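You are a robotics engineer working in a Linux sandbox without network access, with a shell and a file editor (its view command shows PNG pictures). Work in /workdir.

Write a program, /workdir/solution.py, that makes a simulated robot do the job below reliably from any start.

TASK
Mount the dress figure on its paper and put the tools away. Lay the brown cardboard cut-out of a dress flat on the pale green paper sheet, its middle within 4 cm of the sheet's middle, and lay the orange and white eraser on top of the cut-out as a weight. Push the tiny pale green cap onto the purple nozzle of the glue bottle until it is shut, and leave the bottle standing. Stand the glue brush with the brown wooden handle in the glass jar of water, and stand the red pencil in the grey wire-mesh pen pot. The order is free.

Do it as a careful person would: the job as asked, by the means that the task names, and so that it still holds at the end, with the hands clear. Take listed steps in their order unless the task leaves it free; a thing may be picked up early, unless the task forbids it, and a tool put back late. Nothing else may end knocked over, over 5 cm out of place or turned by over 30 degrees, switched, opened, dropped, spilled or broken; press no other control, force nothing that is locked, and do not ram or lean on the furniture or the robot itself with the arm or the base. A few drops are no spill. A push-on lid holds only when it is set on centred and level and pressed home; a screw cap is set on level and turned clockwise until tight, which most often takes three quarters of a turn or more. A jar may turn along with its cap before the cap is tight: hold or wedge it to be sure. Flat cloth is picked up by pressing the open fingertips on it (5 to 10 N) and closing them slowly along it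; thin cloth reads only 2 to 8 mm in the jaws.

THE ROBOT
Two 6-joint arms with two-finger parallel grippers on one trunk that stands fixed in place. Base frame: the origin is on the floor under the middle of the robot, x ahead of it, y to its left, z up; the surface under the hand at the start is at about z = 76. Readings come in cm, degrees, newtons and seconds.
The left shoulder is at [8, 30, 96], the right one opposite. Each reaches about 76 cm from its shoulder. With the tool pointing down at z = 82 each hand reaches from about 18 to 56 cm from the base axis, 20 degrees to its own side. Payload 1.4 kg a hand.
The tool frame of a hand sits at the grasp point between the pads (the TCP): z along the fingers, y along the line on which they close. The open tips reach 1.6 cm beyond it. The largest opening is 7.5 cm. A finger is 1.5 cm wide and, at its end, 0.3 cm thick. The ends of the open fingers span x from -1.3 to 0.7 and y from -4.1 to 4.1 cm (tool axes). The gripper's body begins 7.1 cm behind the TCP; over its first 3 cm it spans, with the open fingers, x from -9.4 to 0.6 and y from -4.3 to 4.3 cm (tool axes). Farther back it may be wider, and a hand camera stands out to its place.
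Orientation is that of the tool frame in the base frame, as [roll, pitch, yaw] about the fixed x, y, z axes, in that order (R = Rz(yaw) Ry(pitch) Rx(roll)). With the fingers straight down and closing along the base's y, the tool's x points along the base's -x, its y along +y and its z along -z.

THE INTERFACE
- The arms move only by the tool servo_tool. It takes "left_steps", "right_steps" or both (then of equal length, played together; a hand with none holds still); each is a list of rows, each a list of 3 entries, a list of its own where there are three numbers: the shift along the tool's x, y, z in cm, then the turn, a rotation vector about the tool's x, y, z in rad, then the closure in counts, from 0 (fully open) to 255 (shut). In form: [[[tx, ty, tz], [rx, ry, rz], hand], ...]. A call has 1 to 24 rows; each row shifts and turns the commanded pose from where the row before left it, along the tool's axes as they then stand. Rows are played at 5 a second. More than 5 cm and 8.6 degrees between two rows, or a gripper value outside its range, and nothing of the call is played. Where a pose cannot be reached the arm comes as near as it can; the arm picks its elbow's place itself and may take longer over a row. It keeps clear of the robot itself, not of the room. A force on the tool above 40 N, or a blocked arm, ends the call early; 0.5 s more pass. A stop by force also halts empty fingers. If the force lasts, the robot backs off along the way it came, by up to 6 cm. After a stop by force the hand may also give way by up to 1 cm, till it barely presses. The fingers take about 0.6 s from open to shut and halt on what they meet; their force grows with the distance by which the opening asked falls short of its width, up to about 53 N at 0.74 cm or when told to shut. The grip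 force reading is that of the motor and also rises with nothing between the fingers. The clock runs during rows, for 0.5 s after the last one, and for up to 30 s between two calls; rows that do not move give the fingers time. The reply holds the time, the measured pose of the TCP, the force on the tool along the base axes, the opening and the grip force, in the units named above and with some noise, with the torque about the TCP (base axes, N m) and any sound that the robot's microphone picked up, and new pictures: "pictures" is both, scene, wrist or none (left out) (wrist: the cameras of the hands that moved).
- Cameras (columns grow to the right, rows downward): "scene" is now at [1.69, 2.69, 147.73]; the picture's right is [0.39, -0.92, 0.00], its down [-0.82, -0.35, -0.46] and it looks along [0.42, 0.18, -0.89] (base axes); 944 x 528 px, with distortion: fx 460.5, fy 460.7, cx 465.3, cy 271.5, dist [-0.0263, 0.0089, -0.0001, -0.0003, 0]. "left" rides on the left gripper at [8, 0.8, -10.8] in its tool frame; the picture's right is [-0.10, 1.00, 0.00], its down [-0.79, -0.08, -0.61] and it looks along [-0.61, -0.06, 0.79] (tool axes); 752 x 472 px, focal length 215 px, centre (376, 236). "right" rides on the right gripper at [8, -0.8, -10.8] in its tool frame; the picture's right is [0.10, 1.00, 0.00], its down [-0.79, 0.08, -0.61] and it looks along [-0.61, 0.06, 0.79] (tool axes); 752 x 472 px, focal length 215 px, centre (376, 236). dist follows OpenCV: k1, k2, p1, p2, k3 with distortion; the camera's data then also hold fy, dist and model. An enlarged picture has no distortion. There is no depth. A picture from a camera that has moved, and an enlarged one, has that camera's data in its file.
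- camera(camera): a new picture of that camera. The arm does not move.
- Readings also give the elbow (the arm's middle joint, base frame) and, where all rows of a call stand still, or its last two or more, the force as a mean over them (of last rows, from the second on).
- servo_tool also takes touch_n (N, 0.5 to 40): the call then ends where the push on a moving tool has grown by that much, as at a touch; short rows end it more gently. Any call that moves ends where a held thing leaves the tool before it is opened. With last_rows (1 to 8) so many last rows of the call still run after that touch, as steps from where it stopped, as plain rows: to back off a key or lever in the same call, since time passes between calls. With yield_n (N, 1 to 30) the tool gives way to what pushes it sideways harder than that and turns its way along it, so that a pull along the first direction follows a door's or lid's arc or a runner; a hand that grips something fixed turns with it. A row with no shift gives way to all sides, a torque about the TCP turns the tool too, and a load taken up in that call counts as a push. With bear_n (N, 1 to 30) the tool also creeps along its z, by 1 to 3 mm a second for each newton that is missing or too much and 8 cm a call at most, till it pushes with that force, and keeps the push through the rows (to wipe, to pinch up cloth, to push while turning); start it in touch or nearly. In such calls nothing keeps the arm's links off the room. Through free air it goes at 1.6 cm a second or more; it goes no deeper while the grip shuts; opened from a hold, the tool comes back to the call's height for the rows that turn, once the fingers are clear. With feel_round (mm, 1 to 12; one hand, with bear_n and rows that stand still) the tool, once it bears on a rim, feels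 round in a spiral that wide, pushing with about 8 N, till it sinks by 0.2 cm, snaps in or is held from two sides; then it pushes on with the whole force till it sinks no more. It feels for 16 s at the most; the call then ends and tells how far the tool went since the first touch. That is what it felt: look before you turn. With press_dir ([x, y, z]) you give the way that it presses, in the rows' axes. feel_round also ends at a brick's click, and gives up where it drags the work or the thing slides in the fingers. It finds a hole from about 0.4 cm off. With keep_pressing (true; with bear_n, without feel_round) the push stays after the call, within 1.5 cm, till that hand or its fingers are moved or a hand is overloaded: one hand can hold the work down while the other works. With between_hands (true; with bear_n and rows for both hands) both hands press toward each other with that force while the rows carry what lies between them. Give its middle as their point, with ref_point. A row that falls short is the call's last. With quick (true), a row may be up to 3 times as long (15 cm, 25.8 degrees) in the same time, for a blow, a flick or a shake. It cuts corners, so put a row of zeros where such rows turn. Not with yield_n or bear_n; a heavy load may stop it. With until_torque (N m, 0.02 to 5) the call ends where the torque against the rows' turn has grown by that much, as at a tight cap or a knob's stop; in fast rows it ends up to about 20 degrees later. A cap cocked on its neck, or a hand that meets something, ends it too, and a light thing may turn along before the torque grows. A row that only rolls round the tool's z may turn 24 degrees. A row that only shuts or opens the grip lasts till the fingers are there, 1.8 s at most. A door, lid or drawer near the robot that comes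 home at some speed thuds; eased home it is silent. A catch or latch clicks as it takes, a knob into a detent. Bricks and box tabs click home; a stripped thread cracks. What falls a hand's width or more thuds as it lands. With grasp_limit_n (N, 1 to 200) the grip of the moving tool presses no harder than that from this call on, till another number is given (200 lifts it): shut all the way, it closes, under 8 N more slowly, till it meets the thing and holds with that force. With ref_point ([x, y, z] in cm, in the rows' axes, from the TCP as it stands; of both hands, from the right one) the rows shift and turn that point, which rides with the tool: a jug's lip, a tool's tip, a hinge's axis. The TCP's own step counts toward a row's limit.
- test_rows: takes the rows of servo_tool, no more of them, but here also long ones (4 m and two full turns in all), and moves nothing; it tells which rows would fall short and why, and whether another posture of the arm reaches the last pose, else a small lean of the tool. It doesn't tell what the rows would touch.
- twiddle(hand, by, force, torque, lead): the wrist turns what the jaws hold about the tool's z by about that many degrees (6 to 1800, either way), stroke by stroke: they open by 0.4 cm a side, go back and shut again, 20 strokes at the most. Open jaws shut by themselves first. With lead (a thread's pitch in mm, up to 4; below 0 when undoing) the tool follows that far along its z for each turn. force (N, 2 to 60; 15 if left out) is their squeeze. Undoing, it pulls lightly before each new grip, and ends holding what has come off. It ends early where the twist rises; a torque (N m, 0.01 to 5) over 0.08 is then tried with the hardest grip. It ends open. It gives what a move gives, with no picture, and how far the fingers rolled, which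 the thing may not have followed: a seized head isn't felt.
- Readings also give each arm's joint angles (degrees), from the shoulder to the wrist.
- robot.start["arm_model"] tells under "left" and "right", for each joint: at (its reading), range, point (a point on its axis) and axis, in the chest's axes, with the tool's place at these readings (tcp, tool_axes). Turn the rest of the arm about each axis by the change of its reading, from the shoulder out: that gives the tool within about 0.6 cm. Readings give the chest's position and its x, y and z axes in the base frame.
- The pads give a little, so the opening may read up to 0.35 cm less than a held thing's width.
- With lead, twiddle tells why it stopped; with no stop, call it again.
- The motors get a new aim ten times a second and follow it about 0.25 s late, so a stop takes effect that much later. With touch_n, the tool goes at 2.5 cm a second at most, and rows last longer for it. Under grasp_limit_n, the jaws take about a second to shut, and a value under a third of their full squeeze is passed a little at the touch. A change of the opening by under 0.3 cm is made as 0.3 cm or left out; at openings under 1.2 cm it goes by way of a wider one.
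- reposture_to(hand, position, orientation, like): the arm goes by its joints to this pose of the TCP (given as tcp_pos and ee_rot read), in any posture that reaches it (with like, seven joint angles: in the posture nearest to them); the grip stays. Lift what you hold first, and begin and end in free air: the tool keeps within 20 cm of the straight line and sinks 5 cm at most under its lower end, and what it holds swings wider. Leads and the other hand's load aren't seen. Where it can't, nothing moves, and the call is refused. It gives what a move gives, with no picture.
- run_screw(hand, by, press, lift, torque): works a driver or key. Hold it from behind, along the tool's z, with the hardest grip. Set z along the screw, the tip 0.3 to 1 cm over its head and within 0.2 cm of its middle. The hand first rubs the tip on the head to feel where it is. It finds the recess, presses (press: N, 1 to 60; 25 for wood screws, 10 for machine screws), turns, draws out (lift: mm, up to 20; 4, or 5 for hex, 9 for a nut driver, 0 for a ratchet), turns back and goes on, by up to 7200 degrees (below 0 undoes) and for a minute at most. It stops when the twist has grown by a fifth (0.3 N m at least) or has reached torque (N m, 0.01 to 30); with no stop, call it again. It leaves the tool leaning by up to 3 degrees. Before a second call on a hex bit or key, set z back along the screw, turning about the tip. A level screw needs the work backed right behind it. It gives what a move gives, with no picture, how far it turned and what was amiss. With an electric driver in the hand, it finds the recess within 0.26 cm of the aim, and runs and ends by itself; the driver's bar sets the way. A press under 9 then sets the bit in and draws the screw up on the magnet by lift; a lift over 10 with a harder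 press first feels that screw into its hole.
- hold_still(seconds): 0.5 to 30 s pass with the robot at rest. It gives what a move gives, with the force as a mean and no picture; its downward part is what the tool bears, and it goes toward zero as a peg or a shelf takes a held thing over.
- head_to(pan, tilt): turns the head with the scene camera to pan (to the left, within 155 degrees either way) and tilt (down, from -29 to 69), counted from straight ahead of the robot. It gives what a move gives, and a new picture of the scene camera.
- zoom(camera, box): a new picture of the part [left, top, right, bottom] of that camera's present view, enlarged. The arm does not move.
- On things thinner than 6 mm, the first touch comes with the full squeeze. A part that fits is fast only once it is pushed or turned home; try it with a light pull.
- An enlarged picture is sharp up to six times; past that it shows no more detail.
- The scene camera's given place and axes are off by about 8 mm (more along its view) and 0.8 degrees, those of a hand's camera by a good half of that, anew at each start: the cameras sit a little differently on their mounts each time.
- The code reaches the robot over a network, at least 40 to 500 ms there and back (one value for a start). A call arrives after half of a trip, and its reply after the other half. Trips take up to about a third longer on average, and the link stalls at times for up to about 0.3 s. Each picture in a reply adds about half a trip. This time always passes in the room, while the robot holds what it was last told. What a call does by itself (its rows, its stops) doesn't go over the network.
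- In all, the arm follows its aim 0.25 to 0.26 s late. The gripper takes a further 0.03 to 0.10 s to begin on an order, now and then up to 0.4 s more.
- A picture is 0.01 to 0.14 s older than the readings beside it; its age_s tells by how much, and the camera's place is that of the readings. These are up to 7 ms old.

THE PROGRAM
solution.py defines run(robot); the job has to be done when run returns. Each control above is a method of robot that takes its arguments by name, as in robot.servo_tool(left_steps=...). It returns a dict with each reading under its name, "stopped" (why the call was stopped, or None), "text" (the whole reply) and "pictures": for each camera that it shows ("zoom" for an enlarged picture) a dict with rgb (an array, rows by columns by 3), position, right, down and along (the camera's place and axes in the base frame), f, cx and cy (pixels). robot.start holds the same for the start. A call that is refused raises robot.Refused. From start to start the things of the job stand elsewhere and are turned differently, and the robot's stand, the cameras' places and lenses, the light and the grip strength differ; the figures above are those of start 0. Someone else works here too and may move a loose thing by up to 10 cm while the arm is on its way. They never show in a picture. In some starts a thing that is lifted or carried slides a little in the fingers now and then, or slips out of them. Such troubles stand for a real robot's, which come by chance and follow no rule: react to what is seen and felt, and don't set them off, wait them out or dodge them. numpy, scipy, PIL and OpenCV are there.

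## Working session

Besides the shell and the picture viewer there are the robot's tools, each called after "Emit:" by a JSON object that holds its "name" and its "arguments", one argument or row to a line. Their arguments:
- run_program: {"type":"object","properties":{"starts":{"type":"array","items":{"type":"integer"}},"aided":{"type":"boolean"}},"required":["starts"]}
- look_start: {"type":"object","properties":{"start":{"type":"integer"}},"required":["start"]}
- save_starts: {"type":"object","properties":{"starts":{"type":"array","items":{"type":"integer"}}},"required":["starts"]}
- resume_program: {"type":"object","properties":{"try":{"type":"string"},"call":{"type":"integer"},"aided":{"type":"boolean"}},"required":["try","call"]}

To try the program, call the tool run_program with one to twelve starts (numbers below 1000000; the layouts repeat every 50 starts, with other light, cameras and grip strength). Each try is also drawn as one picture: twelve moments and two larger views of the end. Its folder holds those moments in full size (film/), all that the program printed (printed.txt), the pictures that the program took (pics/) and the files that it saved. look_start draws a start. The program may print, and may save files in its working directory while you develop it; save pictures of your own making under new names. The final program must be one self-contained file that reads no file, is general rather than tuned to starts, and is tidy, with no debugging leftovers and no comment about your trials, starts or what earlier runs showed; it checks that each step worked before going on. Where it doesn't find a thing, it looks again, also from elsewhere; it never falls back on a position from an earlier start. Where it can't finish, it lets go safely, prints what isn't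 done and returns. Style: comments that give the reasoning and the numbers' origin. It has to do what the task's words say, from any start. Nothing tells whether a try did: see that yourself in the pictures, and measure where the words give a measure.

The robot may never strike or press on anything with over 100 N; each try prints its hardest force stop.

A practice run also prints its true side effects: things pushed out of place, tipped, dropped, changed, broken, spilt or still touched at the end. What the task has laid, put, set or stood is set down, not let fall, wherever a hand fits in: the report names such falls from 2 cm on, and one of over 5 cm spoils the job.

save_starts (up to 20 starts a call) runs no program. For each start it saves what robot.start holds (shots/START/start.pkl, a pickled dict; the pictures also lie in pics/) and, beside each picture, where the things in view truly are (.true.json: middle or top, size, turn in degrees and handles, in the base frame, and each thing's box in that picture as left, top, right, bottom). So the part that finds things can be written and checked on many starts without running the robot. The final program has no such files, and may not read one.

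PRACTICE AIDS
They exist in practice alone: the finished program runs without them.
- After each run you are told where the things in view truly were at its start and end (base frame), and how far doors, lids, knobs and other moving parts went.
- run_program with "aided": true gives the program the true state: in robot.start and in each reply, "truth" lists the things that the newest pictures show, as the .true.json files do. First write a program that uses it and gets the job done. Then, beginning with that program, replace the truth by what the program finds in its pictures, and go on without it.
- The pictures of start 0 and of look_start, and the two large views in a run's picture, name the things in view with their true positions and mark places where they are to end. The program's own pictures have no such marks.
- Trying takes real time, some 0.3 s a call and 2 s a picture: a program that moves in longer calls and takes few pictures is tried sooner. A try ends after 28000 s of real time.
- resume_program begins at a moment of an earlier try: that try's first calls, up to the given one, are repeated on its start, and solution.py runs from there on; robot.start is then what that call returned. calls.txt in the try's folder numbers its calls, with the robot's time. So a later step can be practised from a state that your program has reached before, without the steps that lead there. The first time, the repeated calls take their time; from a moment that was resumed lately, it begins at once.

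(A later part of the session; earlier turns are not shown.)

```bash
cd /workdir; ls runs/065_start569/pics | grep png | tr '\n' ' '; cat runs/065_start569/calls.txt | awk '{printf "%s %s %s | ", $1,$2,$4}'; sed -n 1294,1365p solution.py
```

```text
000_left.png 000_right.png 000_scene.png 003_left.png 004_right.png 007_left.png 008_right.png 012_left.png 013_right.png 015_left.png 016_right.png 019_left.png 020_right.png 023_scene.png 031_right.png 042_scene.png 045_scene.png 053_scene.png 059_right.png 060_zoom.png 079_scene.png 083_right.png 084_zoom.png 091_right.png 096_scene.png 103_scene.png 104_scene.png 105_scene.png 106_scene.png 107_scene.png 108_scene.png 109_scene.png 110_scene.png 111_scene.png 112_scene.png 115_left.png 126_left.png 127_zoom.png 128_scene.png 137_scene.png 138_left.png 139_zoom.png 144_left.png 145_zoom.png 148_left.png 149_zoom.png 150_scene.png 164_scene.png 168_left.png 169_scene.png 172_scene.png 176_left.png 187_left.png 188_zoom.png 189_scene.png 198_scene.png 199_left.png 200_zoom.png 206_scene.png 1 1.8 servo_tool | 2 4.5 servo_tool | 3 4.7 camera | 4 5.0 camera | 5 9.6 servo_tool | 6 9.7 camera | 7 10.0 camera | 8 14.1 servo_tool | 9 17.8 servo_tool | 10 18.0 camera | 11 18.3 camera | 12 22.3 servo_tool | 13 22.5 camera | 14 22.8 camera | 15 25.9 servo_tool | 16 26.1 camera | 17 26.4 camera | 18 32.1 servo_tool | 19 33.4 head_to | 20 38.5 reposture_to | 21 39.4 reposture_to | 22 44.5 servo_tool | 23 49.6 servo_tool | 24 49.8 camera | 25 51.7 servo_tool | 26 53.0 servo_tool | 27 55.4 servo_tool | 28 56.8 servo_tool | 29 59.7 servo_tool | 30 61.4 servo_tool | 31 67.1 servo_tool | 32 67.3 camera | 33 69.2 servo_tool | 34 70.7 servo_tool | 35 71.0 camera | 36 72.2 servo_tool | 37 73.3 servo_tool | 38 75.4 servo_tool | 39 77.2 servo_tool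 | 40 82.8 servo_tool | 41 82.9 camera | 42 88.7 servo_tool | 43 92.4 servo_tool | 44 96.0 servo_tool | 45 96.1 camera | 46 96.4 zoom | 47 98.2 servo_tool | 48 99.7 servo_tool | 49 101.3 servo_tool | 50 102.8 servo_tool | 51 104.4 servo_tool | 52 107.0 servo_tool | 53 108.5 servo_tool | 54 112.6 servo_tool | 55 116.7 servo_tool | 56 120.7 servo_tool | 57 122.3 servo_tool | 58 126.1 servo_tool | 59 129.2 servo_tool | 60 129.3 camera | 61 131.0 servo_tool | 62 136.4 servo_tool | 63 136.7 camera | 64 136.9 zoom | 65 138.8 servo_tool | 66 140.7 servo_tool | 67 144.5 servo_tool | 68 146.4 servo_tool | 69 151.7 servo_tool | 70 151.9 camera | 71 153.9 servo_tool | 72 155.6 servo_tool | 73 156.9 servo_tool | 74 157.1 camera | 75 158.3 servo_tool | 76 159.4 servo_tool | 77 161.3 servo_tool | 78 163.2 servo_tool | 79 169.1 servo_tool | 80 169.3 camera | 81 170.0 camera | 82 170.5 camera | 83 171.1 camera | 84 171.7 camera | 85 172.2 camera | 86 172.8 camera | 87 173.4 camera | 88 174.0 camera | 89 174.5 camera | 90 176.4 servo_tool | 91 181.6 servo_tool | 92 181.7 camera | 93 183.4 servo_tool | 94 185.6 servo_tool | 95 187.1 servo_tool | 96 189.4 servo_tool | 97 191.3 servo_tool | 98 194.9 servo_tool | 99 198.2 servo_tool | 100 199.5 servo_tool | 101 199.7 camera | 102 200.0 zoom | 103 200.3 camera | 104 203.4 servo_tool | 105 205.7 servo_tool | 106 207.6 servo_tool | 107 209.1 servo_tool | 108 210.6 servo_tool | 109 212.1 servo_tool | 110 213.6 servo_tool | 111 213.8 camera | 112 214.1 camera | 113 214.4 zoom | 114 219.1 servo_tool | 115 220.8 servo_tool | 116 222.0 servo_tool | 117 223.6 servo_tool | 118 223.7 camera | 119 224.0 zoom | 120 226.6 servo_tool | 121 226.8 camera | 122 227.1 zoom | 123 227.4 camera | 124 230.7 servo_tool | 125 233.0 servo_tool | 126 234.9 servo_tool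 | 127 236.4 servo_tool | 128 237.8 servo_tool | 129 239.2 servo_tool | 130 240.6 servo_tool | 131 241.7 servo_tool | 132 242.6 servo_tool | 133 245.3 servo_tool | 134 249.1 servo_tool | 135 252.6 servo_tool | 136 252.8 camera | 137 254.1 servo_tool | 138 258.0 servo_tool | 139 261.3 servo_tool | 140 261.5 camera | 141 261.8 camera | 142 265.6 servo_tool | 143 268.9 servo_tool | 144 269.1 camera | 145 270.4 servo_tool | 146 273.9 servo_tool | 147 277.2 servo_tool | 148 277.4 camera | 149 279.1 servo_tool | 150 280.3 servo_tool | 151 282.6 servo_tool | 152 284.2 servo_tool | 153 286.5 servo_tool | 154 288.4 servo_tool | 155 292.2 servo_tool | 156 295.7 servo_tool | 157 297.0 servo_tool | 158 297.1 camera | 159 297.5 zoom | 160 297.8 camera | 161 301.5 servo_tool | 162 303.8 servo_tool | 163 305.4 servo_tool | 164 306.9 servo_tool | 165 308.4 servo_tool | 166 309.7 servo_tool | 167 311.2 servo_tool | 168 312.7 servo_tool | 169 312.9 camera | 170 313.2 camera | 171 313.5 zoom | 172 314.5 servo_tool | 173 315.6 servo_tool | 174 317.5 servo_tool | 175 321.3 servo_tool | 176 324.6 servo_tool | 177 324.8 camera | class CapBottle(Step):
    text = "push the cap onto the bottle"
    rise = 3.5

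    def release_space(self, arm, hold):
        """The fingers are meant to come right up to the nozzle."""
        space = super().release_space(arm, hold)
        space.cylinders = [c for c in space.cylinders if norm(c[0] - self.target.at(SEAT)) > 2]
        return space

    def places(self):
        return Poses(np.tile(self.target.at(SEAT), (len(YAWS), 1)), turn(2, YAWS) @ UPRIGHT)

    def misfit(self, arm, tool, height):
        """How far the cap, its rim at this height, is off the nozzle's axis, and how much of that the camera sees.

        The band of collar and nozzle that shows before the rim tells it, by its middle and by its breadth.
        """
        foot = (arm.pose[0] - tool.p) * [1, 1, 0] + self.target.p
        view, cap = arm.rig.zoom(arm.rig.look(arm), foot + SEAT * UP, 4), foot + height * UP
        toward, steep = unit((view.p - cap) * [1, 1, 0]), unit(view.p - cap)[2]
        if not 0.35 < steep < 0.95 or toward @ tool.R[:, 0] < 0:
            return np.zeros(3), 0.0     # a hand that has stood a fallen cap up may not see the collar so
        # The band should reach from the collar's lower edge (radius 1.1, height 9.3) to the rim (0.75, and blur).
        due = ((view.hit(view.project(foot + 1.12 * toward + 9.3 * UP), cap[2]) - cap) @ toward - 0.85) * steep
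        side, step = np.cross(UP, toward), 0.05
        x, y = grid(0.75 + np.arange(-1.2, due + 1.2, step) / steep, np.arange(-2.5, 2.5, step))
        pixels = view.project(cap + np.outer(x, toward) + np.outer(y, side))
        purple, band = (sample(view.colour(name), pixels) > 0.5 for name in ("purple", "collar"))
        aside = -y[purple].sum() / (purple.sum() + 40)          # a mere sliver, a tenth of a cm2, tells little
        short = due - step * np.sum(band & (np.abs(y + aside) < step / 2))
        short *= abs(aside) < 0.68      # else the cap is not before the nozzle at all
        return short / steep * toward + aside * side, np.hypot(short, aside)

    def thread(self, arm, tool, seat):
        """Lowers the cap lightly over the nozzle; returns None if it is on, and else how far off it is."""
        tip = seat + (TIP - SEAT) * UP
        arm.inch(tip + 0.7 * UP, tool.R)
        arm.settle(tip + 0.7 * UP, 0.1, 0.3)
        arm.inch(tip - 1.2 * UP, pace=0.08)
        if arm.pose[0][2] > tip[2] - 0.45:      # the rim has met the tip
            return self.misfit(arm, tool, TIP)[0]
        arm.inch(seat - 0.5 * UP, pace=0.08)
        off, seen = self.misfit(arm, tool, SEAT + 0.15)
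        return off if seen > 0.5 else None      # the nozzle either centres the cap or keeps it 1.1 cm off

    def set_down(self, arm, tool):
        """Threads the cap on, then pushes along the bottle's axis till it snaps. A push beside it would fell it."""
        # The jaws squeeze the cap away from the hand's camera, the more so when they are tilted.
        seat = tool.p + unit(tool.R[:, 0] * [1, 1, 0]) * (0.14 - 0.8 * tool.R[2, 0])
        arm.rig.heard.clear()
        for _ in range(3):
            off = self.thread(arm, tool, seat)
            if off is None:
                break
            arm.slide(arm.pose[0] * [1, 1, 0] + (seat[2] + TIP - SEAT + 0.9) * UP, tool.R, 0.15)
            # Any less would not have missed, and any more is the light bottle giving way.
            seat = seat - unit(off) * np.clip(norm(off), 0.35, 0.8)
        else:
            return False
        for force in (20, 26, 32):      # push fits take up to 30 N
            arm.push(arm.chain.solve(seat, tool.R), force)
            if any("snap" in sound for sound in arm.rig.heard):
                self.thing.fast, self.target.shape = True, SHAPES["shut bottle"]
                self.target.shapes, self.target.shown = [self.target.shape], np.inf
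                return True
        return False

    def done(self):
        return self.thing.fast and self.target.p is not None
```

View /workdir/runs/065_start569/film.png

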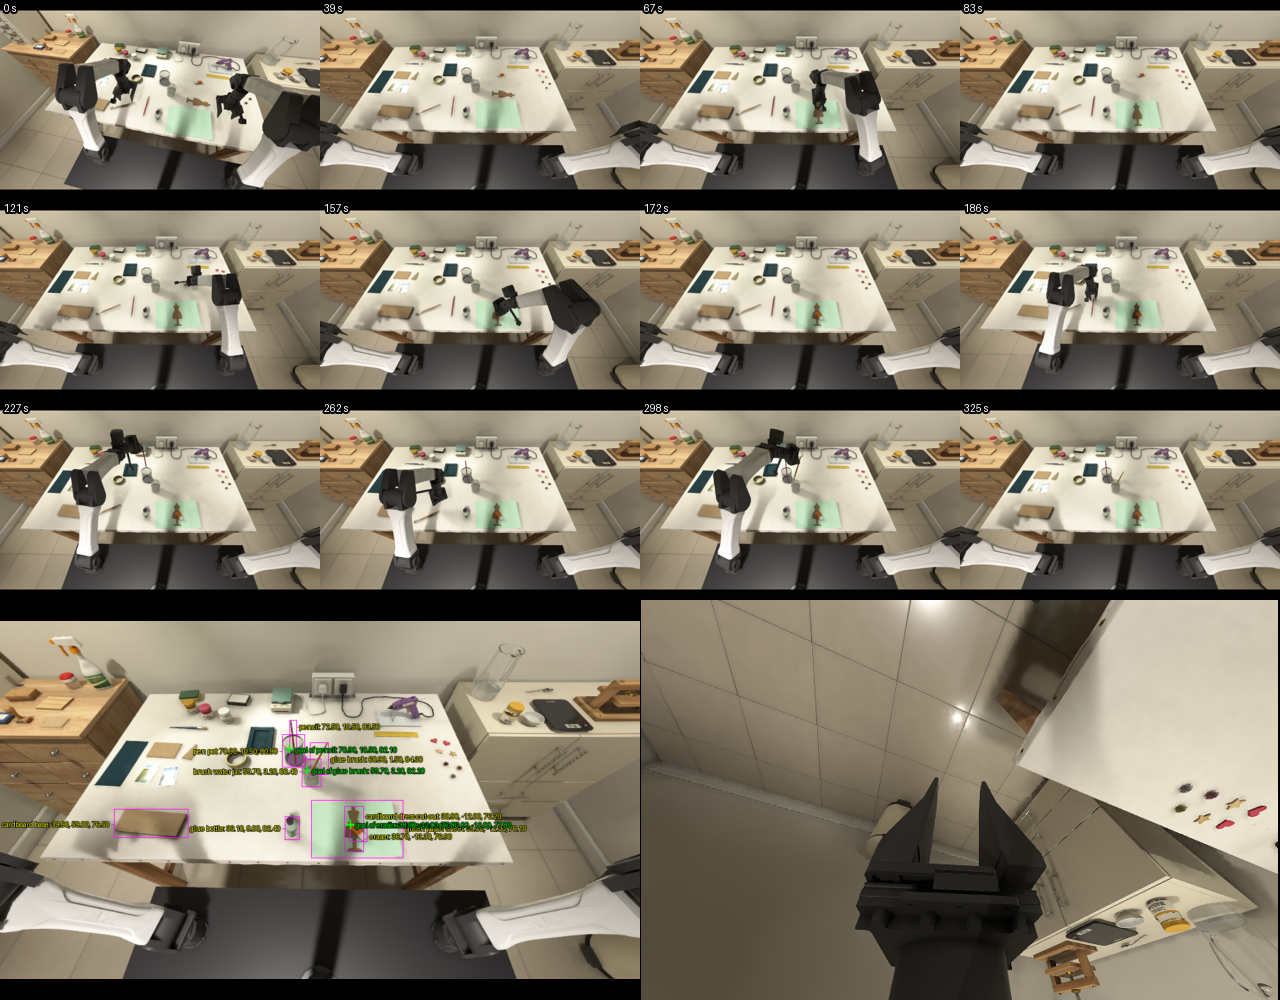

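```bash
cd /workdir; sed -n 1626,1981p solution.py
```

```text
    def review(self):
        """Brings all poses up to date: by the head where that will do, else with the hands' cameras too."""
        views = self.calibrate() if self.scene is None else []
        self.park()
        if not views:
            self.scene = self.rig.look()
        for thing in self.things:
            if thing.p is not None and thing.score(self.scene) < thing.shown - 0.12:
                # From one side, a stick that leans looks like one that lies.
                if not self.spot(thing, [self.scene], [] if thing.vessel else [self.scene], thing.p, self.MOVED):
                    thing.p = None
        for _ in range(2):
            lost = [thing for thing in self.things if thing.p is None and not thing.fast]
            if lost:
                views = [self.scene] + (views or self.sweep())
                for thing in lost:
                    any(self.spot(thing, views, sources, *self.AREA) for sources in (views[:1], views[1:]))
                for thing in lost:
                    if thing.name == "sheet" and thing.p is not None and thing.p[0] < EDGE + 5:
                        low = [view for arm in self.rig.arms for view in self.peek(arm, thing.p)]
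                        self.spot(thing, views + low, views[:1] + low, thing.p, self.MOVED)
                views = []
        for thing in self.things:
            if thing.p is not None:
                thing.shown = thing.score(self.scene)

    def guesses(self, thing, shape, views, sources, middle, radius):
        """Likely poses: the last one, or those in its vessel, and what the sources show where nothing else stands."""
        standing = [other for other in self.things if other is not thing and other.standing]
        found = [(p, R, shape.slides) for view in sources for p, R in shape.search(view, middle, radius)
                 if shape.flat or all(norm(p - other.p) > other.shape.reach for other in standing)]
        if thing.vessel:
            return found + (leanings(thing, views) if thing.vessel.p is not None else [])
        return found + ([(thing.p, thing.R, shape.slides)] if thing.p is not None and shape is thing.shape else [])

    def spot(self, thing, views, *search):
        """Takes over the best fit that is a clear sighting; less will do where the thing is expected."""
        fits = []
        for shape in thing.shapes:
            guesses = self.guesses(thing, shape, views, *search)
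            if guesses:
                loose, close, p, R = best_fit(shape, views, guesses, thing.R)
                expected = abs(R[2, 0]) > 0.7 if thing.vessel else thing.p is not None and norm(p - thing.p) < 1.2
                # Over the robot's plate the head sees the table only from 2.5 cm beyond its edge.
                bare = np.mean((p + shape.edges[0].points @ R.T)[:, 0] > EDGE + 2.5)
                share = max(bare, 0.75) if not expected else 0.8 if thing.vessel else 0.65 * max(bare, 0.4)
                if loose >= share * shape.sure:
                    if shape.symmetry == np.pi and thing.R is not None and R[:, 0] @ thing.R[:, 0] < 0:
                        R = R @ turn(2, np.pi)      # it looks the same, and a planned hold stays good
                    # One picture hardly tells an upright cap from a fallen one, so the last shape has a lead.
                    fits.append((close + 0.05 * (shape is thing.shape), shape, p, R))
        if fits:
            _, thing.shape, thing.p, thing.R = max(fits, key=lambda fit: fit[0])
        return bool(fits)

    def past(self, arm, view):
        """A picture of the head's without the part that the arm covers now."""
        centres, radii = Space(arm, [], arm.width).spheres(arm.q)
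        return view.veiled(centres, radii + 1.0)

    def make_way(self, space, near, blindness):
        """Takes the arm to a clear, high posture close to `near`, where `blindness` of the postures is least."""
        q = near + np.random.default_rng(0).normal(0, rad([35, 20, 25, 20, 30, 15]), (2000, 6))
        q = q[np.isfinite(space.strain(q)) & (space.chain.pose(q)[0][:, 0] > 2 * EDGE)]     # clear of the other arm
        low = ramp(space.gaps(q)[1], Space.FLOOR, Space.FLOOR - 5)
        cost = 8 * blindness(q) + space.strain(q) + 8 * low + 2 * norm(q - near)
        space.arm.travel(space, q[cost.argmin()], 0.7)

    def refind(self, thing, space):
        """Moves the arm out of the way and looks round a thing's last place with the head; tells if it is seen."""
        around = thing.p + np.vstack([reach * heading(YAWS) for reach in (2, 10)])
        self.make_way(space, space.arm.q, lambda q: space.hidden(q, around))
        self.scene, thing.shown = self.past(space.arm, self.rig.look()), np.inf
        return self.spot(thing, [self.scene], [self.scene], thing.p, self.MOVED)

    def remains(self, thing, arm):
        """How much of the outline that the head saw of a thing it sees still; NaN if the arm hides too much."""
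        before, now = (thing.score(self.past(arm, view)) for view in (self.scene, self.rig.look()))
        return now / before if before > 0.15 else np.nan

    def measure(self, thing, arm):
        """With the hand above a thing: measures it anew, or at least makes sure that it has stayed.

        A hand's camera sees too little of the sheet, and takes shadows for glass or mesh.
        """
        if thing.shape.edges[0].colour not in ("sheet", "grey"):
            view, before, small = self.rig.look(arm), thing.p, thing.shape.reach < 3
            if small:
                view = self.rig.zoom(view, thing.p + thing.shape.cores[0], 4)
            if self.spot(thing, [view], [view] if small else [], before, 2.5):
                # A glancing view tells the distance badly, as a slight error in height makes a large one there.
                sight = unit(thing.p + thing.shape.cores[0] - view.p)
                level = unit(sight * [1, 1, 0])
                thing.p = thing.p + level * ((before - thing.p) @ level) * ramp(np.arccos(-sight[2]), rad(55), rad(70))
                thing.shown = thing.score(self.scene)
                return True
        return self.remains(thing, arm) > 0.7

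    def slid(self, thing, arm, hold):
        """The new hold if a stick has pivoted between the pads or slid along itself, else None.

        The hand's camera lies in the plane of both motions, so the head has to help.
        """
        if not thing.shape.stick or Space(arm, [], arm.width).obscurity(arm.q, hold) > self.DIM:
            return None
        p, R = arm.pose
        # Without enlargement a shaded stick is too thin to show its colour.
        views = self.rig.look(arm), self.past(arm, self.rig.zoom(self.scene, p + R @ hold.p, 12))
        pivot, shift = grid(rad(np.arange(-45, 46, 1.5)), np.arange(-4, 4.1, 0.5))
        axis, pads = hold.R[:, 0], 0.8 * UP
        holds = Poses(pads + apply(turn(1, pivot), hold.p - pads + np.outer(shift, axis)), turn(1, pivot) @ hold.R)
        places = Poses(p + apply(R, holds.p), R @ holds.R)
        hand, head = (thing.shape.shaft_score(view, places) for view in views)
        scores = head + 0.5 * hand - 0.03 * np.abs(shift)       # only the ends tell a shift, and they are faint
        best = scores.argmax()
        near = np.all([norm(holds.p - hold.p + tip * (holds.R[..., 0] - axis)) < 1.1 for tip in (-9, 9)], 0)
        return holds[best] if head[best] > 0.25 and scores[best] > scores[near].max() + 0.08 else None

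    def printed_side(self, eraser):
        """For an eraser on its edge, a direction to the side of its print, whose strokes darken a tenth of the sleeve.

        In the enlargement a stroke is some 3 pixels wide, and at least 8 % less red than the orange round it.
        """
        view = self.rig.zoom(self.scene, eraser.p, 4)
        sleeve = ndimage.binary_erosion(ndimage.binary_closing(view.colour("orange") > 0.5, iterations=6), iterations=8)
        red = np.log(blur(np.float32(view.rgb[..., 0]), 1.2) + 8)
        strokes = sleeve & (ndimage.grey_closing(red, 13) - red > 0.08)
        return (view.p - eraser.p) * (1 if strokes.sum() > 0.03 * sleeve.sum() else -1)

    def room(self):
        """A function that tells how far points are from anything but bare table, in the head's last picture."""
        x, y = np.meshgrid(np.arange(0, 100, 0.5), np.arange(-80, 80, 0.5))
        bare = sample(self.scene.colour("bare"), self.scene.project(np.stack([x, y, 0 * x + TABLE], -1))) > 0.5
        distance = np.float32(0.5 * ndimage.distance_transform_edt(bare))
        return lambda points: sample(distance, 2 * (points[..., :2] + [0, 80]))


# ---------------------------------------------------------------- the job

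class Job:
    """Does the steps one by one, looking after each, and tries again what is not done."""

    TRIES = 9                           # for each step, counting the moves that only prepare it
    EASY = 4.5                          # a plan that costs more is near a limit or an obstacle

    def __init__(self, robot):
        # The standing things are sought first, so that no part of theirs is taken for a small thing.
        self.things = things = [Thing(name) for name in ("bottle", "pot", "jar", "sheet", "cut-out", "eraser",
                                                         "pencil", "brush")] + [Thing("cap", "fallen cap")]
        bottle, pot, jar, sheet, figure, eraser, pencil, brush, cap = things
        self.rig = Rig(robot)
        self.scout = Scout(self.rig, things)
        self.mounting = MountFigure(figure, sheet, things)
        self.weighing = WeighDown(eraser, self.mounting, things)
        # The sticks come last, as they make the vessels taller.
        self.steps = [self.mounting, self.weighing, CapBottle(cap, bottle, things),
                      StandIn(pencil, pot, things), StandIn(brush, jar, things)]
        self.held = None                # (step, arm, hold) while a thing is in a hand

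    def approach(self, thing, arm, hold, opening, leeway):
        """Brings the hand to 2 cm above its hold on a thing; returns the thing's pose that the hand goes by.

        That is the pose as measured from above or, where the arm is at the end of its room,
        one that is up to `leeway` nearer to the pose planned for.
        """
        planned, shape = thing.pose, thing.shape
        tool = tool_at(planned, hold)
        arm.open(opening)
        arm.travel(Space(arm, self.things, opening), arm.chain.solve(tool.p + HOVER * UP, tool.R))
        if not self.scout.measure(thing, arm):
            thing.shown = np.inf
            raise Trouble(f"the {thing.name} is not to be seen from above")
        shares, turned = np.linspace(0, 1, 9)[:, None], rotvec(planned.R @ thing.R.T)
        places = Poses(thing.p + shares * (planned.p - thing.p), rot(shares * turned) @ thing.R)
        tools = tool_at(places, hold)
        costs = best_pose(Space(arm, [other for other in self.things if other is not thing], opening), tools, HOVER)
        off = norm(tools.p - tools.p[0]) / leeway
        best = np.argmin(np.where(off <= 1, costs + 3 * off, np.inf))
        if thing.shape is not shape or norm(turned) > rad(20) or not costs[best] < costs[-1] + 3:
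            raise Trouble(f"the {thing.name} lies otherwise than planned for")
        arm.slide(tools.p[best] + 2.0 * UP, tools.R[best])
        arm.settle(tools.p[best] + 2.0 * UP, 0.15, 0.7)
        thing.shown, thing.laid, thing.vessel = np.inf, False, None
        return places[best]

    def rake(self, thing, arm, holds):
        """Draws the fingertips through `holds`, bearing down with 2.5 N and pulling against 1.5 N of friction."""
        path = tool_at(self.approach(thing, arm, holds[0], 0.0, 1.0), holds)
        tool, path = path[0], path[1:]
        arm.touch_down(tool.p, tool.R)
        stroke = (path.p[-1] - tool.p) * [1, 1, 0]
        commands = arm.commands(arm.reach(path.p + (arm.pose[0] - tool.p) * UP, path.R), 0.2)
        self.rig.send({arm: list(commands + arm.lead(1.5 * unit(stroke) - 2.5 * UP))})
        thing.p = thing.p + stroke - 1.2 * unit(stroke)
        arm.slide(path.p[-1] + HOVER * UP, path.R[-1])

    def gripping(self, step, arm):
        return arm.closure == 255 and step.grip.widths[0] < arm.width < step.grip.widths[1]

    def carrying(self):
        """The room for the loaded arm. A flat thing is kept low where the way is known to be free."""
        step, arm, hold = self.held
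        known = all(other.p is not None or other.fast for other in step.others)
        floor = TABLE + 3 if step.thing.shape.flat and known else Space.FLOOR
        return Space(arm, step.others, arm.width, load_spheres(step.thing.shape, hold), floor)

    def pick(self, step, arm, hold):
        thing, grip = step.thing, step.grip
        if arm is None:
            raise Trouble(f"no arm can take the {thing.name} to its place")
        tool = tool_at(self.approach(thing, arm, hold, grip.opening, 0.5), hold)
        if grip.touches:
            arm.touch_down(tool.p, tool.R)
            if step.on_sheet(tool):
                arm.lift_off()          # tips that bear on paper would bunch it up and take it along
        else:
            arm.slide(tool.p, tool.R, 0.15)
            arm.settle(tool.p, 0.15, 0.25)
        hold = held_at(Poses(*arm.pose), thing)
        hold.p[1] = 0                   # the jaws centre what they shut on
        arm.shut(grip.squeeze)
        if not self.gripping(step, arm):
            raise Trouble(f"the jaws did not close on the {thing.name}")
        self.held = step, arm, hold
        lifts = tool.p + np.outer([HOVER, LOW - thing.shape.level], UP)
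        gaps = self.carrying().gaps(arm.reach(lifts, tool.R))[0]
        arm.slide(lifts[int(gaps[0] < min(0.8, gaps[1] - 0.3))], tool.R)

    def bring(self, step):
        """Carries the held thing to above its place, and returns the tool's pose for setting it down."""
        thing, target = step.thing, step.target
        trusted = step.sheltered        # the plate and the arm hide that target, and each way in is a risk
        for _ in range(6):
            _, arm, hold = self.held
            tool = step.release(arm, hold)
            if not np.isfinite(tool.cost):
                raise Trouble(f"this hold does not take the {thing.name} to its place")
            space, above = self.carrying(), arm.reach(tool.p + step.rise * UP, tool.R)
            changed = None
            if thing.shape.stick and space.obscurity(above, hold) > Scout.DIM:
                self.scout.make_way(space, above, lambda q: space.obscurity(q, hold))
                changed = self.scout.slid(thing, arm, hold)
            if not changed:
                arm.travel(space, above, 0.7)
                arm.settle(tool.p + step.rise * UP, 0.25, 0.6)
                changed = self.scout.slid(thing, arm, hold)
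            if not self.gripping(step, arm):
                raise Trouble(f"the {thing.name} has slipped out")
            if changed:
                self.held = step, arm, changed
                continue
            if target is None:
                return tool
            before = target.p
            if not self.scout.measure(target, arm) and not trusted:      # it has been moved, or the arm hides it
                if not self.scout.refind(target, space):
                    raise Trouble(f"the {target.name} is not where it was")
                trusted = norm(target.p - before) < 1.2
            elif norm(target.p - before) < 1.2:
                return Poses(tool.p + target.p - before, tool.R)
        raise Trouble(f"the {thing.name} or its place keeps shifting")

    def put(self, step):
        """Sets the held thing down; it is let go only if it has come down well, and its target is still there."""
        thing, target = step.thing, step.target
        for attempt in range(3):
            tool = self.bring(step)
            _, arm, hold = self.held
            with contextlib.suppress(Trouble):
                if step.set_down(arm, tool) and (attempt > 0 or target is None or thing.fast or not (
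                        self.scout.remains(target, arm) < 0.45 or self.scout.slid(thing, arm, hold))):
                    break
            arm.slide(tool.p + step.rise * UP, tool.R, 0.2)     # straight back, out of the vessel or off the nozzle
        else:
            raise Trouble(f"the {thing.name} does not go into its place")
        thing.p, thing.R = None if thing.fast else tool.p + tool.R @ hold.p, tool.R @ hold.R
        thing.laid, thing.vessel = True, target if isinstance(step, StandIn) else None
        self.held = None
        step.leave(arm, tool)

    def right_eraser(self):
        """Lays the held eraser, which has been tipped onto its edge, flat on the table with its print up again."""
        arms, eraser = self.rig.arms, self.weighing.thing
        self.put(ShowFace(self.weighing, arms, self.scout.room()))
        self.scout.review()
        if eraser.p is None:
            raise Trouble("the eraser is not where it was set down")
        laying = LayFlat(self.weighing, arms, self.scout.room(), self.scout.printed_side(eraser))
        self.pick(laying, *laying.plan(arms)[1:])
        self.put(laying)

    def work(self, step):
        """Does a step, or where that is hard a move that makes it easier."""
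        arms, room = self.rig.arms, self.scout.room()
        if step is self.mounting and self.weighing.thing.p is not None and self.weighing.met():
            step = SetAside(self.weighing, arms, room)          # the figure is to be laid anew, under its weight
        if step.thing.shape.flat and min(step.grasp_costs(arm).min() for arm in arms) > self.EASY:
            cost, *rake = plan_rake(step, arms, room)
            if cost < step.plan(arms)[0] + 2:
                return self.rake(step.thing, *rake)
        cost, arm, hold = step.plan(arms)
        if cost > self.EASY and step.target:
            relay = SetAside(step, arms, room)
            other, *grasp = relay.plan(arms)
            if other < min(cost - 2, 20):
                step, (arm, hold) = relay, grasp
        self.pick(step, arm, hold)
        if step.thing is self.weighing.thing and arm.width < ON_EDGE:
            self.right_eraser()
        else:
            self.put(step)

    def let_go(self):
        """After trouble: sets down what is still held, and lifts the open hands off the table."""
        if self.held:
            step, arm, _ = self.held
            self.rig.send({arm: [arm.command]}, rest=3)         # jaws that have lost their thing need time to shut
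            if self.gripping(step, arm):
                try:
                    self.put(SetAside(step, self.rig.arms, self.scout.room()))
                except Trouble:
                    p, R = arm.pose
                    if self.gripping(step, arm):
                        arm.touch_down(p, R, p[2] - TABLE)
            if self.held:
                self.held, step.thing.p = None, None
        for arm in self.rig.arms:
            p, R = arm.pose
            if arm.closure == 255:
                arm.open(min(arm.width + 2.5, arm.FULL), 2)
            if p[2] < TABLE + HOVER:
                arm.slide(p + 3 * UP, R)

    def do(self):
        tries, troubled = dict.fromkeys(self.steps, 0), False
        for _ in range((self.TRIES + 1) * len(self.steps)):
            try:
                if troubled:
                    troubled = False
                    self.let_go()
                self.scout.review()
                due = [step for step in self.steps if step.ready() and not step.done() and tries[step] < self.TRIES]
                if not due:
                    break
                tries[due[0]] += 1
                self.work(due[0])
            except (Trouble, ValueError) as trouble:        # numpy's ValueError: nothing was left to choose from
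                print(f"Looking again: {trouble}")
                troubled = True
        undone = [step.text for step in self.steps if not step.done()]
        print("Not done: " + "; ".join(undone) if undone else "Done: all five steps are checked.")


def run(robot):
    Job(robot).do()
```

```bash
cd /workdir; cat dev/rerun.py; echo ----; cat dev/t_see.py | head -60; echo ----; cat dev/replay.py; cat runs/065_start569/pics/003_left.json; cat runs/065_start569/pics/023_scene.json
```

```text
# replays a logged try through the code that ran it: env=rerun(run); hook; env['go']()
import pickle,os,sys,numpy as np
class End(BaseException): pass
class Play:
    class Refused(Exception): pass
    def __init__(s,log,stop): s.log=log;s.i=0;s.start=log[0][2];s.stop=stop or len(log)-1
    def __getattr__(s,n):
        def f(**k):
            if s.i>=s.stop: raise End
            s.i+=1;assert s.log[s.i][0]==n,(s.i,n,s.log[s.i][0]);return s.log[s.i][2]
        return f
def rerun(run,stop=None,src=None):
    np.set_printoptions(suppress=True,precision=2,linewidth=200)
    d=f'/workdir/runs/{run}';env={};s=src or open(d+'/solution.py').read().split('import pickle\nclass Rec')[0];exec(compile(s,'sol','exec'),env)
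    rob=env['rob']=Play(pickle.load(open(d+'/log.pkl','rb')),stop);job=env['job']=env['Job'](rob)
    def go():
        try: job.do()
        except End: pass
    env['go']=go;return env
----
exec(open('/workdir/dev/t_plan.py').read().split("if __name__")[0])
for s in (53,59,62,69,79,87,95,99):
    rig,scene,views,zooms,tiles=load(f'009_start{s}');rig.calibration.fit(views);W=world(s%50);sc=Scout(rig);o=[];t=time.time()
    for n,thing in sc.things.items():
        for k,src in enumerate(([scene],views)):
            score,p,R=best_fit(thing.shape,[scene]+views,sc.sightings(thing,src,*sc.AREA))
            if score>=thing.shape.sure: break
        o.append(f"{n[:3]}{'*'*k} {score:.2f} {(p-W[n].p)[:2].round(1) if p is not None else None}")
    print(s,' | '.join(o),f'{time.time()-t:.0f}s')
----
import glob,pickle,json,time,sys
for f in sorted(glob.glob('/workdir/dev/parts/*.py')): exec(compile(open(f).read(),f,'exec'))
np.set_printoptions(suppress=True,precision=2,linewidth=200)
class Fake:
    def __init__(s,start): s.start=start
def load(run):
    log=pickle.load(open(f'/workdir/runs/{run}/log.pkl','rb'))
    rig=Rig(Fake(log[0][2]));hand=[];zooms=[];tiles=[];scene=None
    for n,k,r in log[1:]:
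        if 'left_tcp_pos' in r: rig.note(r)
        P=r.get('pictures',{})
        for a in rig.arms:
            if a.side in P: hand.append(rig.view(P[a.side],a))
            if n=='zoom' and k['camera']==a.side: zooms.append(rig.view(P["zoom"],a))
        if 'scene' in P: scene=rig.view(P['scene']);given=camera_pose(P['scene'])
        if n=='zoom' and k['camera']=='scene': tiles.append(rig.view(P['zoom']))
    rig.calibration.set_reference(scene,given)
    return rig,scene,hand,zooms,tiles
{"position": [24.0, 16.93, 104.29], "right": [-0.0331, 0.8811, 0.4718], "down": [0.3697, -0.4279, 0.8248], "along": [0.9286, 0.2017, -0.3116], "f": 214.6, "cx": 376.0, "cy": 236.0, "age_s": 0.032}{"position": [2.84, -0.01, 148.29], "right": [-0.0009, -1.0, 0.0], "down": [-0.8489, 0.0008, -0.5285], "along": [0.5285, -0.0005, -0.8489], "f": 336.7, "cx": 465.3, "cy": 271.5, "fy": 336.8, "dist": [-0.0263, 0.0089, -0.0001, -0.0003, 0], "model": "radial", "age_s": 0.028}
```

```bash
cd /workdir; cat dev/parts/25_see.py
```

```text
# ---------------------------------------------------------------- finding things

class Edge:
    """Points on the border of a patch of one colour, with their outward normals.

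    An edge that faces away from the camera is seen `rise` higher (the top of a side wall).
    `depth` is how far inward from each point the patch has its middle.
    """

    def __init__(self, colour, weight, points, normals, depth, rise=0.0):
        self.colour, self.weight, self.rise = colour, weight, rise
        self.points, self.normals = np.float32(points), np.float32(normals)
        self.depth = np.float32(np.broadcast_to(depth, len(points)))


def slab(colour, profile, low, high, count):
    """The edge of a flat thing, symmetric about its x axis; `profile` lists (x, half width)."""
    half = np.array(profile, float)
    loop = np.vstack([half, half[::-1] * [1, -1], half[:1]])
    length = np.r_[0, np.cumsum(norm(np.diff(loop, axis=0)))]
    at = (np.arange(count) + 0.5) / count * length[-1]
    here, ahead = (np.column_stack([np.interp(s, length, c) for c in loop.T] + [np.full(count, low)])
                   for s in (at, at + 0.01))
    return Edge(colour, 1.0, here, unit(np.cross(UP, ahead - here)), half[:, 1].max() / 2, high - low)


def sleeve(colour, x, y, z):
    """The edges of a block's sleeve, by its half sizes. Its ends are open, so only their top edges show."""
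    along, side = grid(np.linspace(-x, x, 17)[1::2], [-1, 1])
    across, way = grid(np.linspace(-y, y, 9)[1::2], [-1, 1])
    return [Edge(colour, 2, np.column_stack([along, y * side, 0 * side - z]), np.outer(side, [0, 1, 0]), y / 2, 2 * z),
            Edge(colour, 1, np.column_stack([x * way, across, 0 * way + z]), np.outer(way, [1, 0, 0]), y / 2)]


def arc(colour, weight, x, radius, middle, half=80, count=7, outward=1, depth=9.0, lip=0.0):
    """Part of a circle round a thing's x axis; angles are degrees from the side facing the camera.

    `lip` leans the normals along the axis, so that the edge also shows from the side.
    """
    out = turn(0, rad(middle + np.linspace(-half, half, count))) @ UP
    return Edge(colour, weight, radius * out + [x, 0, 0], unit(outward * out + [lip, 0, 0]), min(radius, depth))


def flanks(colour, weight, profile, count):
    """The two side lines of a round thing; `profile` lists (x, radius)."""
    stations, radii = np.transpose(profile)
    x, side = grid(np.linspace(stations[0], stations[-1], 2 * count + 1)[1::2], [-1, 1])
    radius = np.interp(x, stations, radii)
    return Edge(colour, weight, np.column_stack([x, radius * side, 0 * x]), np.outer(side, [0, 1, 0]), radius)


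def end(colour, weight, x, outward):
    return Edge(colour, weight, [[x, 0, 0]], [[outward, 0, 0]], 1.0)


def cap_edges(x):
    """The cap, a cone 2.3 cm long, with its open rim at x."""
    rim, top = (x, 0.75), (x + 2.3, 0.52)
    return [flanks("mint", 1, [rim, top], 4), arc("mint", 0.8, *rim, 0, lip=-0.7), arc("mint", 0.8, *top, 180, lip=0.7)]


class Shape:
    """What a thing looks like. Its x axis is its long one; round things spin on it to face a camera.

    On the table it has the attitude `rest`, its origin `level` above the top, and looks the same again
    after a turn by `symmetry` (0: any turn). The first edge's colour shows `core` above its origin,
    or `ring` to one side of that where something may lie on it.
    `bulk` lists cylinders (from x, to x, radius) that hold it. A score of `sure` is a clear sighting.
    """

    def __init__(self, edges, bulk, sure, symmetry=0.0, flat=False, rest=np.eye(3), level=0.0,
                 core=0.0, ring=0.0, step=0.5):
        self.edges, self.bulk, self.sure, self.flat = edges, bulk, sure, flat
        self.symmetry, self.rest, self.level, self.step = symmetry, rest, level, step
        self.cores = core * UP + np.unique(ring * heading(rad(np.arange(0, 360, 45))), axis=0)
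        self.reach = max(norm((edge.points @ rest.T)[:, :2]).max() for edge in edges)
        self.stick = not flat and self.reach > 6
        self.turns = np.arange(0, symmetry, min(1.3 * step / self.reach, 0.3)) if symmetry else np.zeros(1)
        self.slides = np.diag([1, 1, 1, 1, 1, 1 / self.reach])[[0, 1, 5] if symmetry else [0, 1]]

    def score(self, view, p, R, gap):
        """For each pose, the share of the outline that shows as a step in colour (1: all of it)."""
        p = np.reshape(p, (-1, 3))
        eye, R = view.p - p, np.broadcast_to(R, (len(p), 3, 3))
        if not self.flat:
            side = unit(np.cross(eye, R[..., 0])) * np.copysign(1, np.sum(eye * R[..., 0], -1, keepdims=True))
            R = np.stack([R[..., 0], side, np.cross(R[..., 0], side)], -1)
        axes, origin = np.float32(inverse(R) @ view.R), np.float32(-eye @ view.R)[:, None]
        total = 0.0
        for edge in self.edges:
            points, normals = edge.points @ axes + origin, edge.normals @ axes
            if edge.rise:
                points += edge.rise * axes[:, 2:] * (np.sum(points * normals, -1, keepdims=True) > 0)
            pairs = np.stack([points - np.minimum(gap, edge.depth)[:, None] * normals, points + gap * normals])
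            inner, outer = sample(view.colour(edge.colour), view.image(pairs), np.nan)
            step = np.nan_to_num(inner - outer)
            soft = 0.08 if edge.colour == "grey" else 0.4      # glass and mesh are faint
            # Of the sheet only a corner may show: then it is where it plainly is not that tells its long side.
            missing = 0.7 * (inner < 0.2) if edge.colour == "sheet" else 0
            total = total + edge.weight * np.mean((1 + soft) * step / (np.abs(step) + soft) - missing, -1)
        return total / sum(edge.weight for edge in self.edges)

    def shaft_score(self, view, places):
        """The score of a held stick, which the arm's sag may put up to 0.6 cm to either side.

        One that points at the camera would fit any spot of its colour, and so does not count.
        """
        across = np.cross(unit(places.p - view.p), places.R[..., 0])
        scores = [self.score(view, places.p + off * unit(across), places.R, 0.4) - 0.2 * off**2
                  for off in np.linspace(-0.6, 0.6, 7)]
        return np.max(scores, 0) * ramp(norm(across), 0.1, 0.4)

    def search(self, view, middle, radius, count=3):
        """The likeliest poses on the table within `radius` of `middle`, from one picture."""
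        x, y = grid(*[np.arange(-radius, radius, self.step)] * 2)
        p = np.column_stack([x + middle[0], y + middle[1], np.full(len(x), TABLE + self.level)])
        shown = np.any(sample(view.colour(self.edges[0].colour), view.project(p[:, None] + self.cores)) > 0.3, 1)
        p, Rs = p[shown & (np.hypot(x, y) < radius)], turn(2, self.turns) @ self.rest
        scores = np.array([self.score(view, p, R, self.step) for R in Rs] if len(p) else [[]])
        found = []
        while len(found) < count and scores.size and scores.max() > min(0.25, 0.7 * self.sure):
            k, i = np.unravel_index(scores.argmax(), scores.shape)
            found.append((p[i], Rs[k]))
            scores[:, norm(p - p[i]) < 3] = 0
        return found

    def refine(self, views, p, R, moves, gaps):
        """Climbs the score over `moves` (rows of shift and turn for a step of 1 cm), ever finer."""
        steps = np.transpose(grid(*[[0, -1, 1]] * len(moves))) @ moves
        for gap in gaps:
            for size in (gap, gap / 2, gap / 4):
                for _ in range(5):
                    ps, Rs = p + size * steps[:, :3], rot(size * steps[:, 3:]) @ R
                    best = sum(self.score(view, ps, Rs, gap) for view in views).argmax()
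                    p, R = ps[best], Rs[best]
                    if best == 0:
                        break
        return p, R


# Sizes in cm, measured on enlarged pictures.
UPRIGHT = turn(1, -np.pi / 2)
DRESS = [(-8.6, 2.4), (-8.2, 2.35), (-7.65, 0.65), (-3.95, 0.65), (-3.8, 3.35), (-1.5, 3.25), (0.3, 2.7),
         (1.75, 1.95), (2.85, 1.3), (4.5, 1.65), (6.2, 2.2), (6.95, 0.6), (8.0, 0.75), (8.6, 0.3)]
SHEET = 14.75, 10.5                     # half its length and width
SEAT, TIP = 10.9, 12.8                  # the heights of the shut cap's rim and of the nozzle's tip
BOTTLE = [flanks("purple", 1, [(9.3, 1.12), (10.5, 1.1)], 3), arc("purple", 1, 9.3, 1.12, 0),
          flanks("label", 0.8, [(2, 1.95), (6, 1.95)], 4)]
BOTTLE_BULK = [(0, 8.5, 2.0), (8.5, 10.5, 1.2), (10.5, 13.1, 0.6)]
SHAPES = {
    "sheet": Shape([slab("sheet", [(-SHEET[0], SHEET[1]), SHEET], 0.1, 0.1, 80)], [], 0.25, np.pi, True,
                   ring=10.0, step=1.5),
    "cut-out": Shape([slab("brown", DRESS, 0.2, 0.3, 56)], [], 0.55, 2 * np.pi, True, core=0.3, step=0.6),
    # Only the orange sleeve stands out; the white end juts 2.3 cm from one of its ends.
    "eraser": Shape(sleeve("orange", 1.9, 1.1, 0.6), [(-4.2, 4.2, 1.0)], 0.5, np.pi, True,
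                    level=0.6, core=0.6, step=0.4),
    "pencil": Shape([flanks("red", 1, [(-6.7, 0.39), (6.7, 0.39)], 12), end("red", 0.1, -6.7, -1),
                     end("red", 0.1, 6.7, 1)], [(-8.8, 8.8, 0.4)], 0.6, np.pi, level=0.4),
    "brush": Shape([flanks("brown", 1, [(-9.2, 0.2), (-1, 0.55), (2, 0.58), (4.8, 0.48)], 10),
                    flanks("brown", 0.3, [(7.1, 0.85), (9.2, 0.9)], 2), end("brown", 0.1, -9.2, -1),
                    end("brown", 0.1, 4.8, 1), end("brown", 0.1, 7.1, -1), end("brown", 0.1, 9.2, 1)],
                   [(-9.2, 9.2, 0.7)], 0.65, 2 * np.pi, level=0.6),
    "cap": Shape(cap_edges(0), [(0, 2.3, 0.75)], 0.65, rest=UPRIGHT, core=1.2, step=0.3),
    "fallen cap": Shape(cap_edges(0), [(0, 2.3, 0.75)], 0.76, 2 * np.pi, rest=turn(1, 0.1), level=0.75, step=0.3),
    "bottle": Shape(BOTTLE + [arc("purple", 0.7, 10.5, 1.1, 180),
                              flanks("purple", 0.5, [(11.6, 0.33), (TIP, 0.17)], 3)],
                    BOTTLE_BULK, 0.42, rest=UPRIGHT, core=10.0, step=0.4),
    "shut bottle": Shape(BOTTLE + cap_edges(SEAT), BOTTLE_BULK, 0.42, rest=UPRIGHT, core=10.2, ring=0.9, step=0.3),
    # The jar shows by the water in it, which stands 4.4 cm high, and by its rim.
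    "jar": Shape([arc("grey", 1.5, 4.4, 3.2, 180, count=11), arc("grey", 0.7, 4.4, 3.2, 0, 50),
                  flanks("grey", 0.7, [(0.6, 3.3), (4.4, 3.3)], 4), arc("grey", 0.7, 0.4, 3.2, 0),
                  arc("grey", 1, 8.7, 3.3, 180, count=11, depth=0.2),
                  arc("grey", 0.7, 8.5, 2.9, 180, 60, outward=-1, depth=0.2)],
                 [(0, 8.8, 3.5)], 0.47, rest=UPRIGHT, core=4.4, step=0.4),
    "pot": Shape([arc("grey", 1, 0.8, 4.1, 180), arc("grey", 1, 0.1, 4.15, 0),
                  flanks("grey", 1, [(1, 4.1), (9, 4.1)], 5), arc("grey", 1, 9.6, 4.15, 180, count=11, depth=0.2),
                  arc("grey", 1, 9.0, 3.8, 180, 60, outward=-1, depth=0.2),
                  arc("grey", 1, 9.4, 3.65, 0, 60, outward=-1, depth=0.2)],
                 [(0, 9.8, 4.1)], 0.5, rest=UPRIGHT, core=0.5, step=0.4),
}


class Thing:
    """A thing of the job, the shapes that it may take, and its shape and pose as last seen (None: lost)."""

    def __init__(self, *names):
        self.name, self.shapes = names[0], [SHAPES[name] for name in names]
        self.shape, self.p, self.R = self.shapes[0], None, None
        self.shown = np.inf             # its score in the head's picture when it was last found
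        self.laid = False               # set down by a hand since it was last gripped, and not let fall
        self.vessel = None              # what it has been stood in
        self.fast = False               # snapped onto another thing, and so no longer followed

    @property
    def pose(self):
        return Poses(self.p, self.R)

    @property
    def standing(self):
        return self.p is not None and self.shape.rest is UPRIGHT

    def at(self, x):
        return self.p + x * self.R[:, 0]

    def score(self, view):
        return self.shape.score(view, self.p, self.R, 0.5)[0]
```

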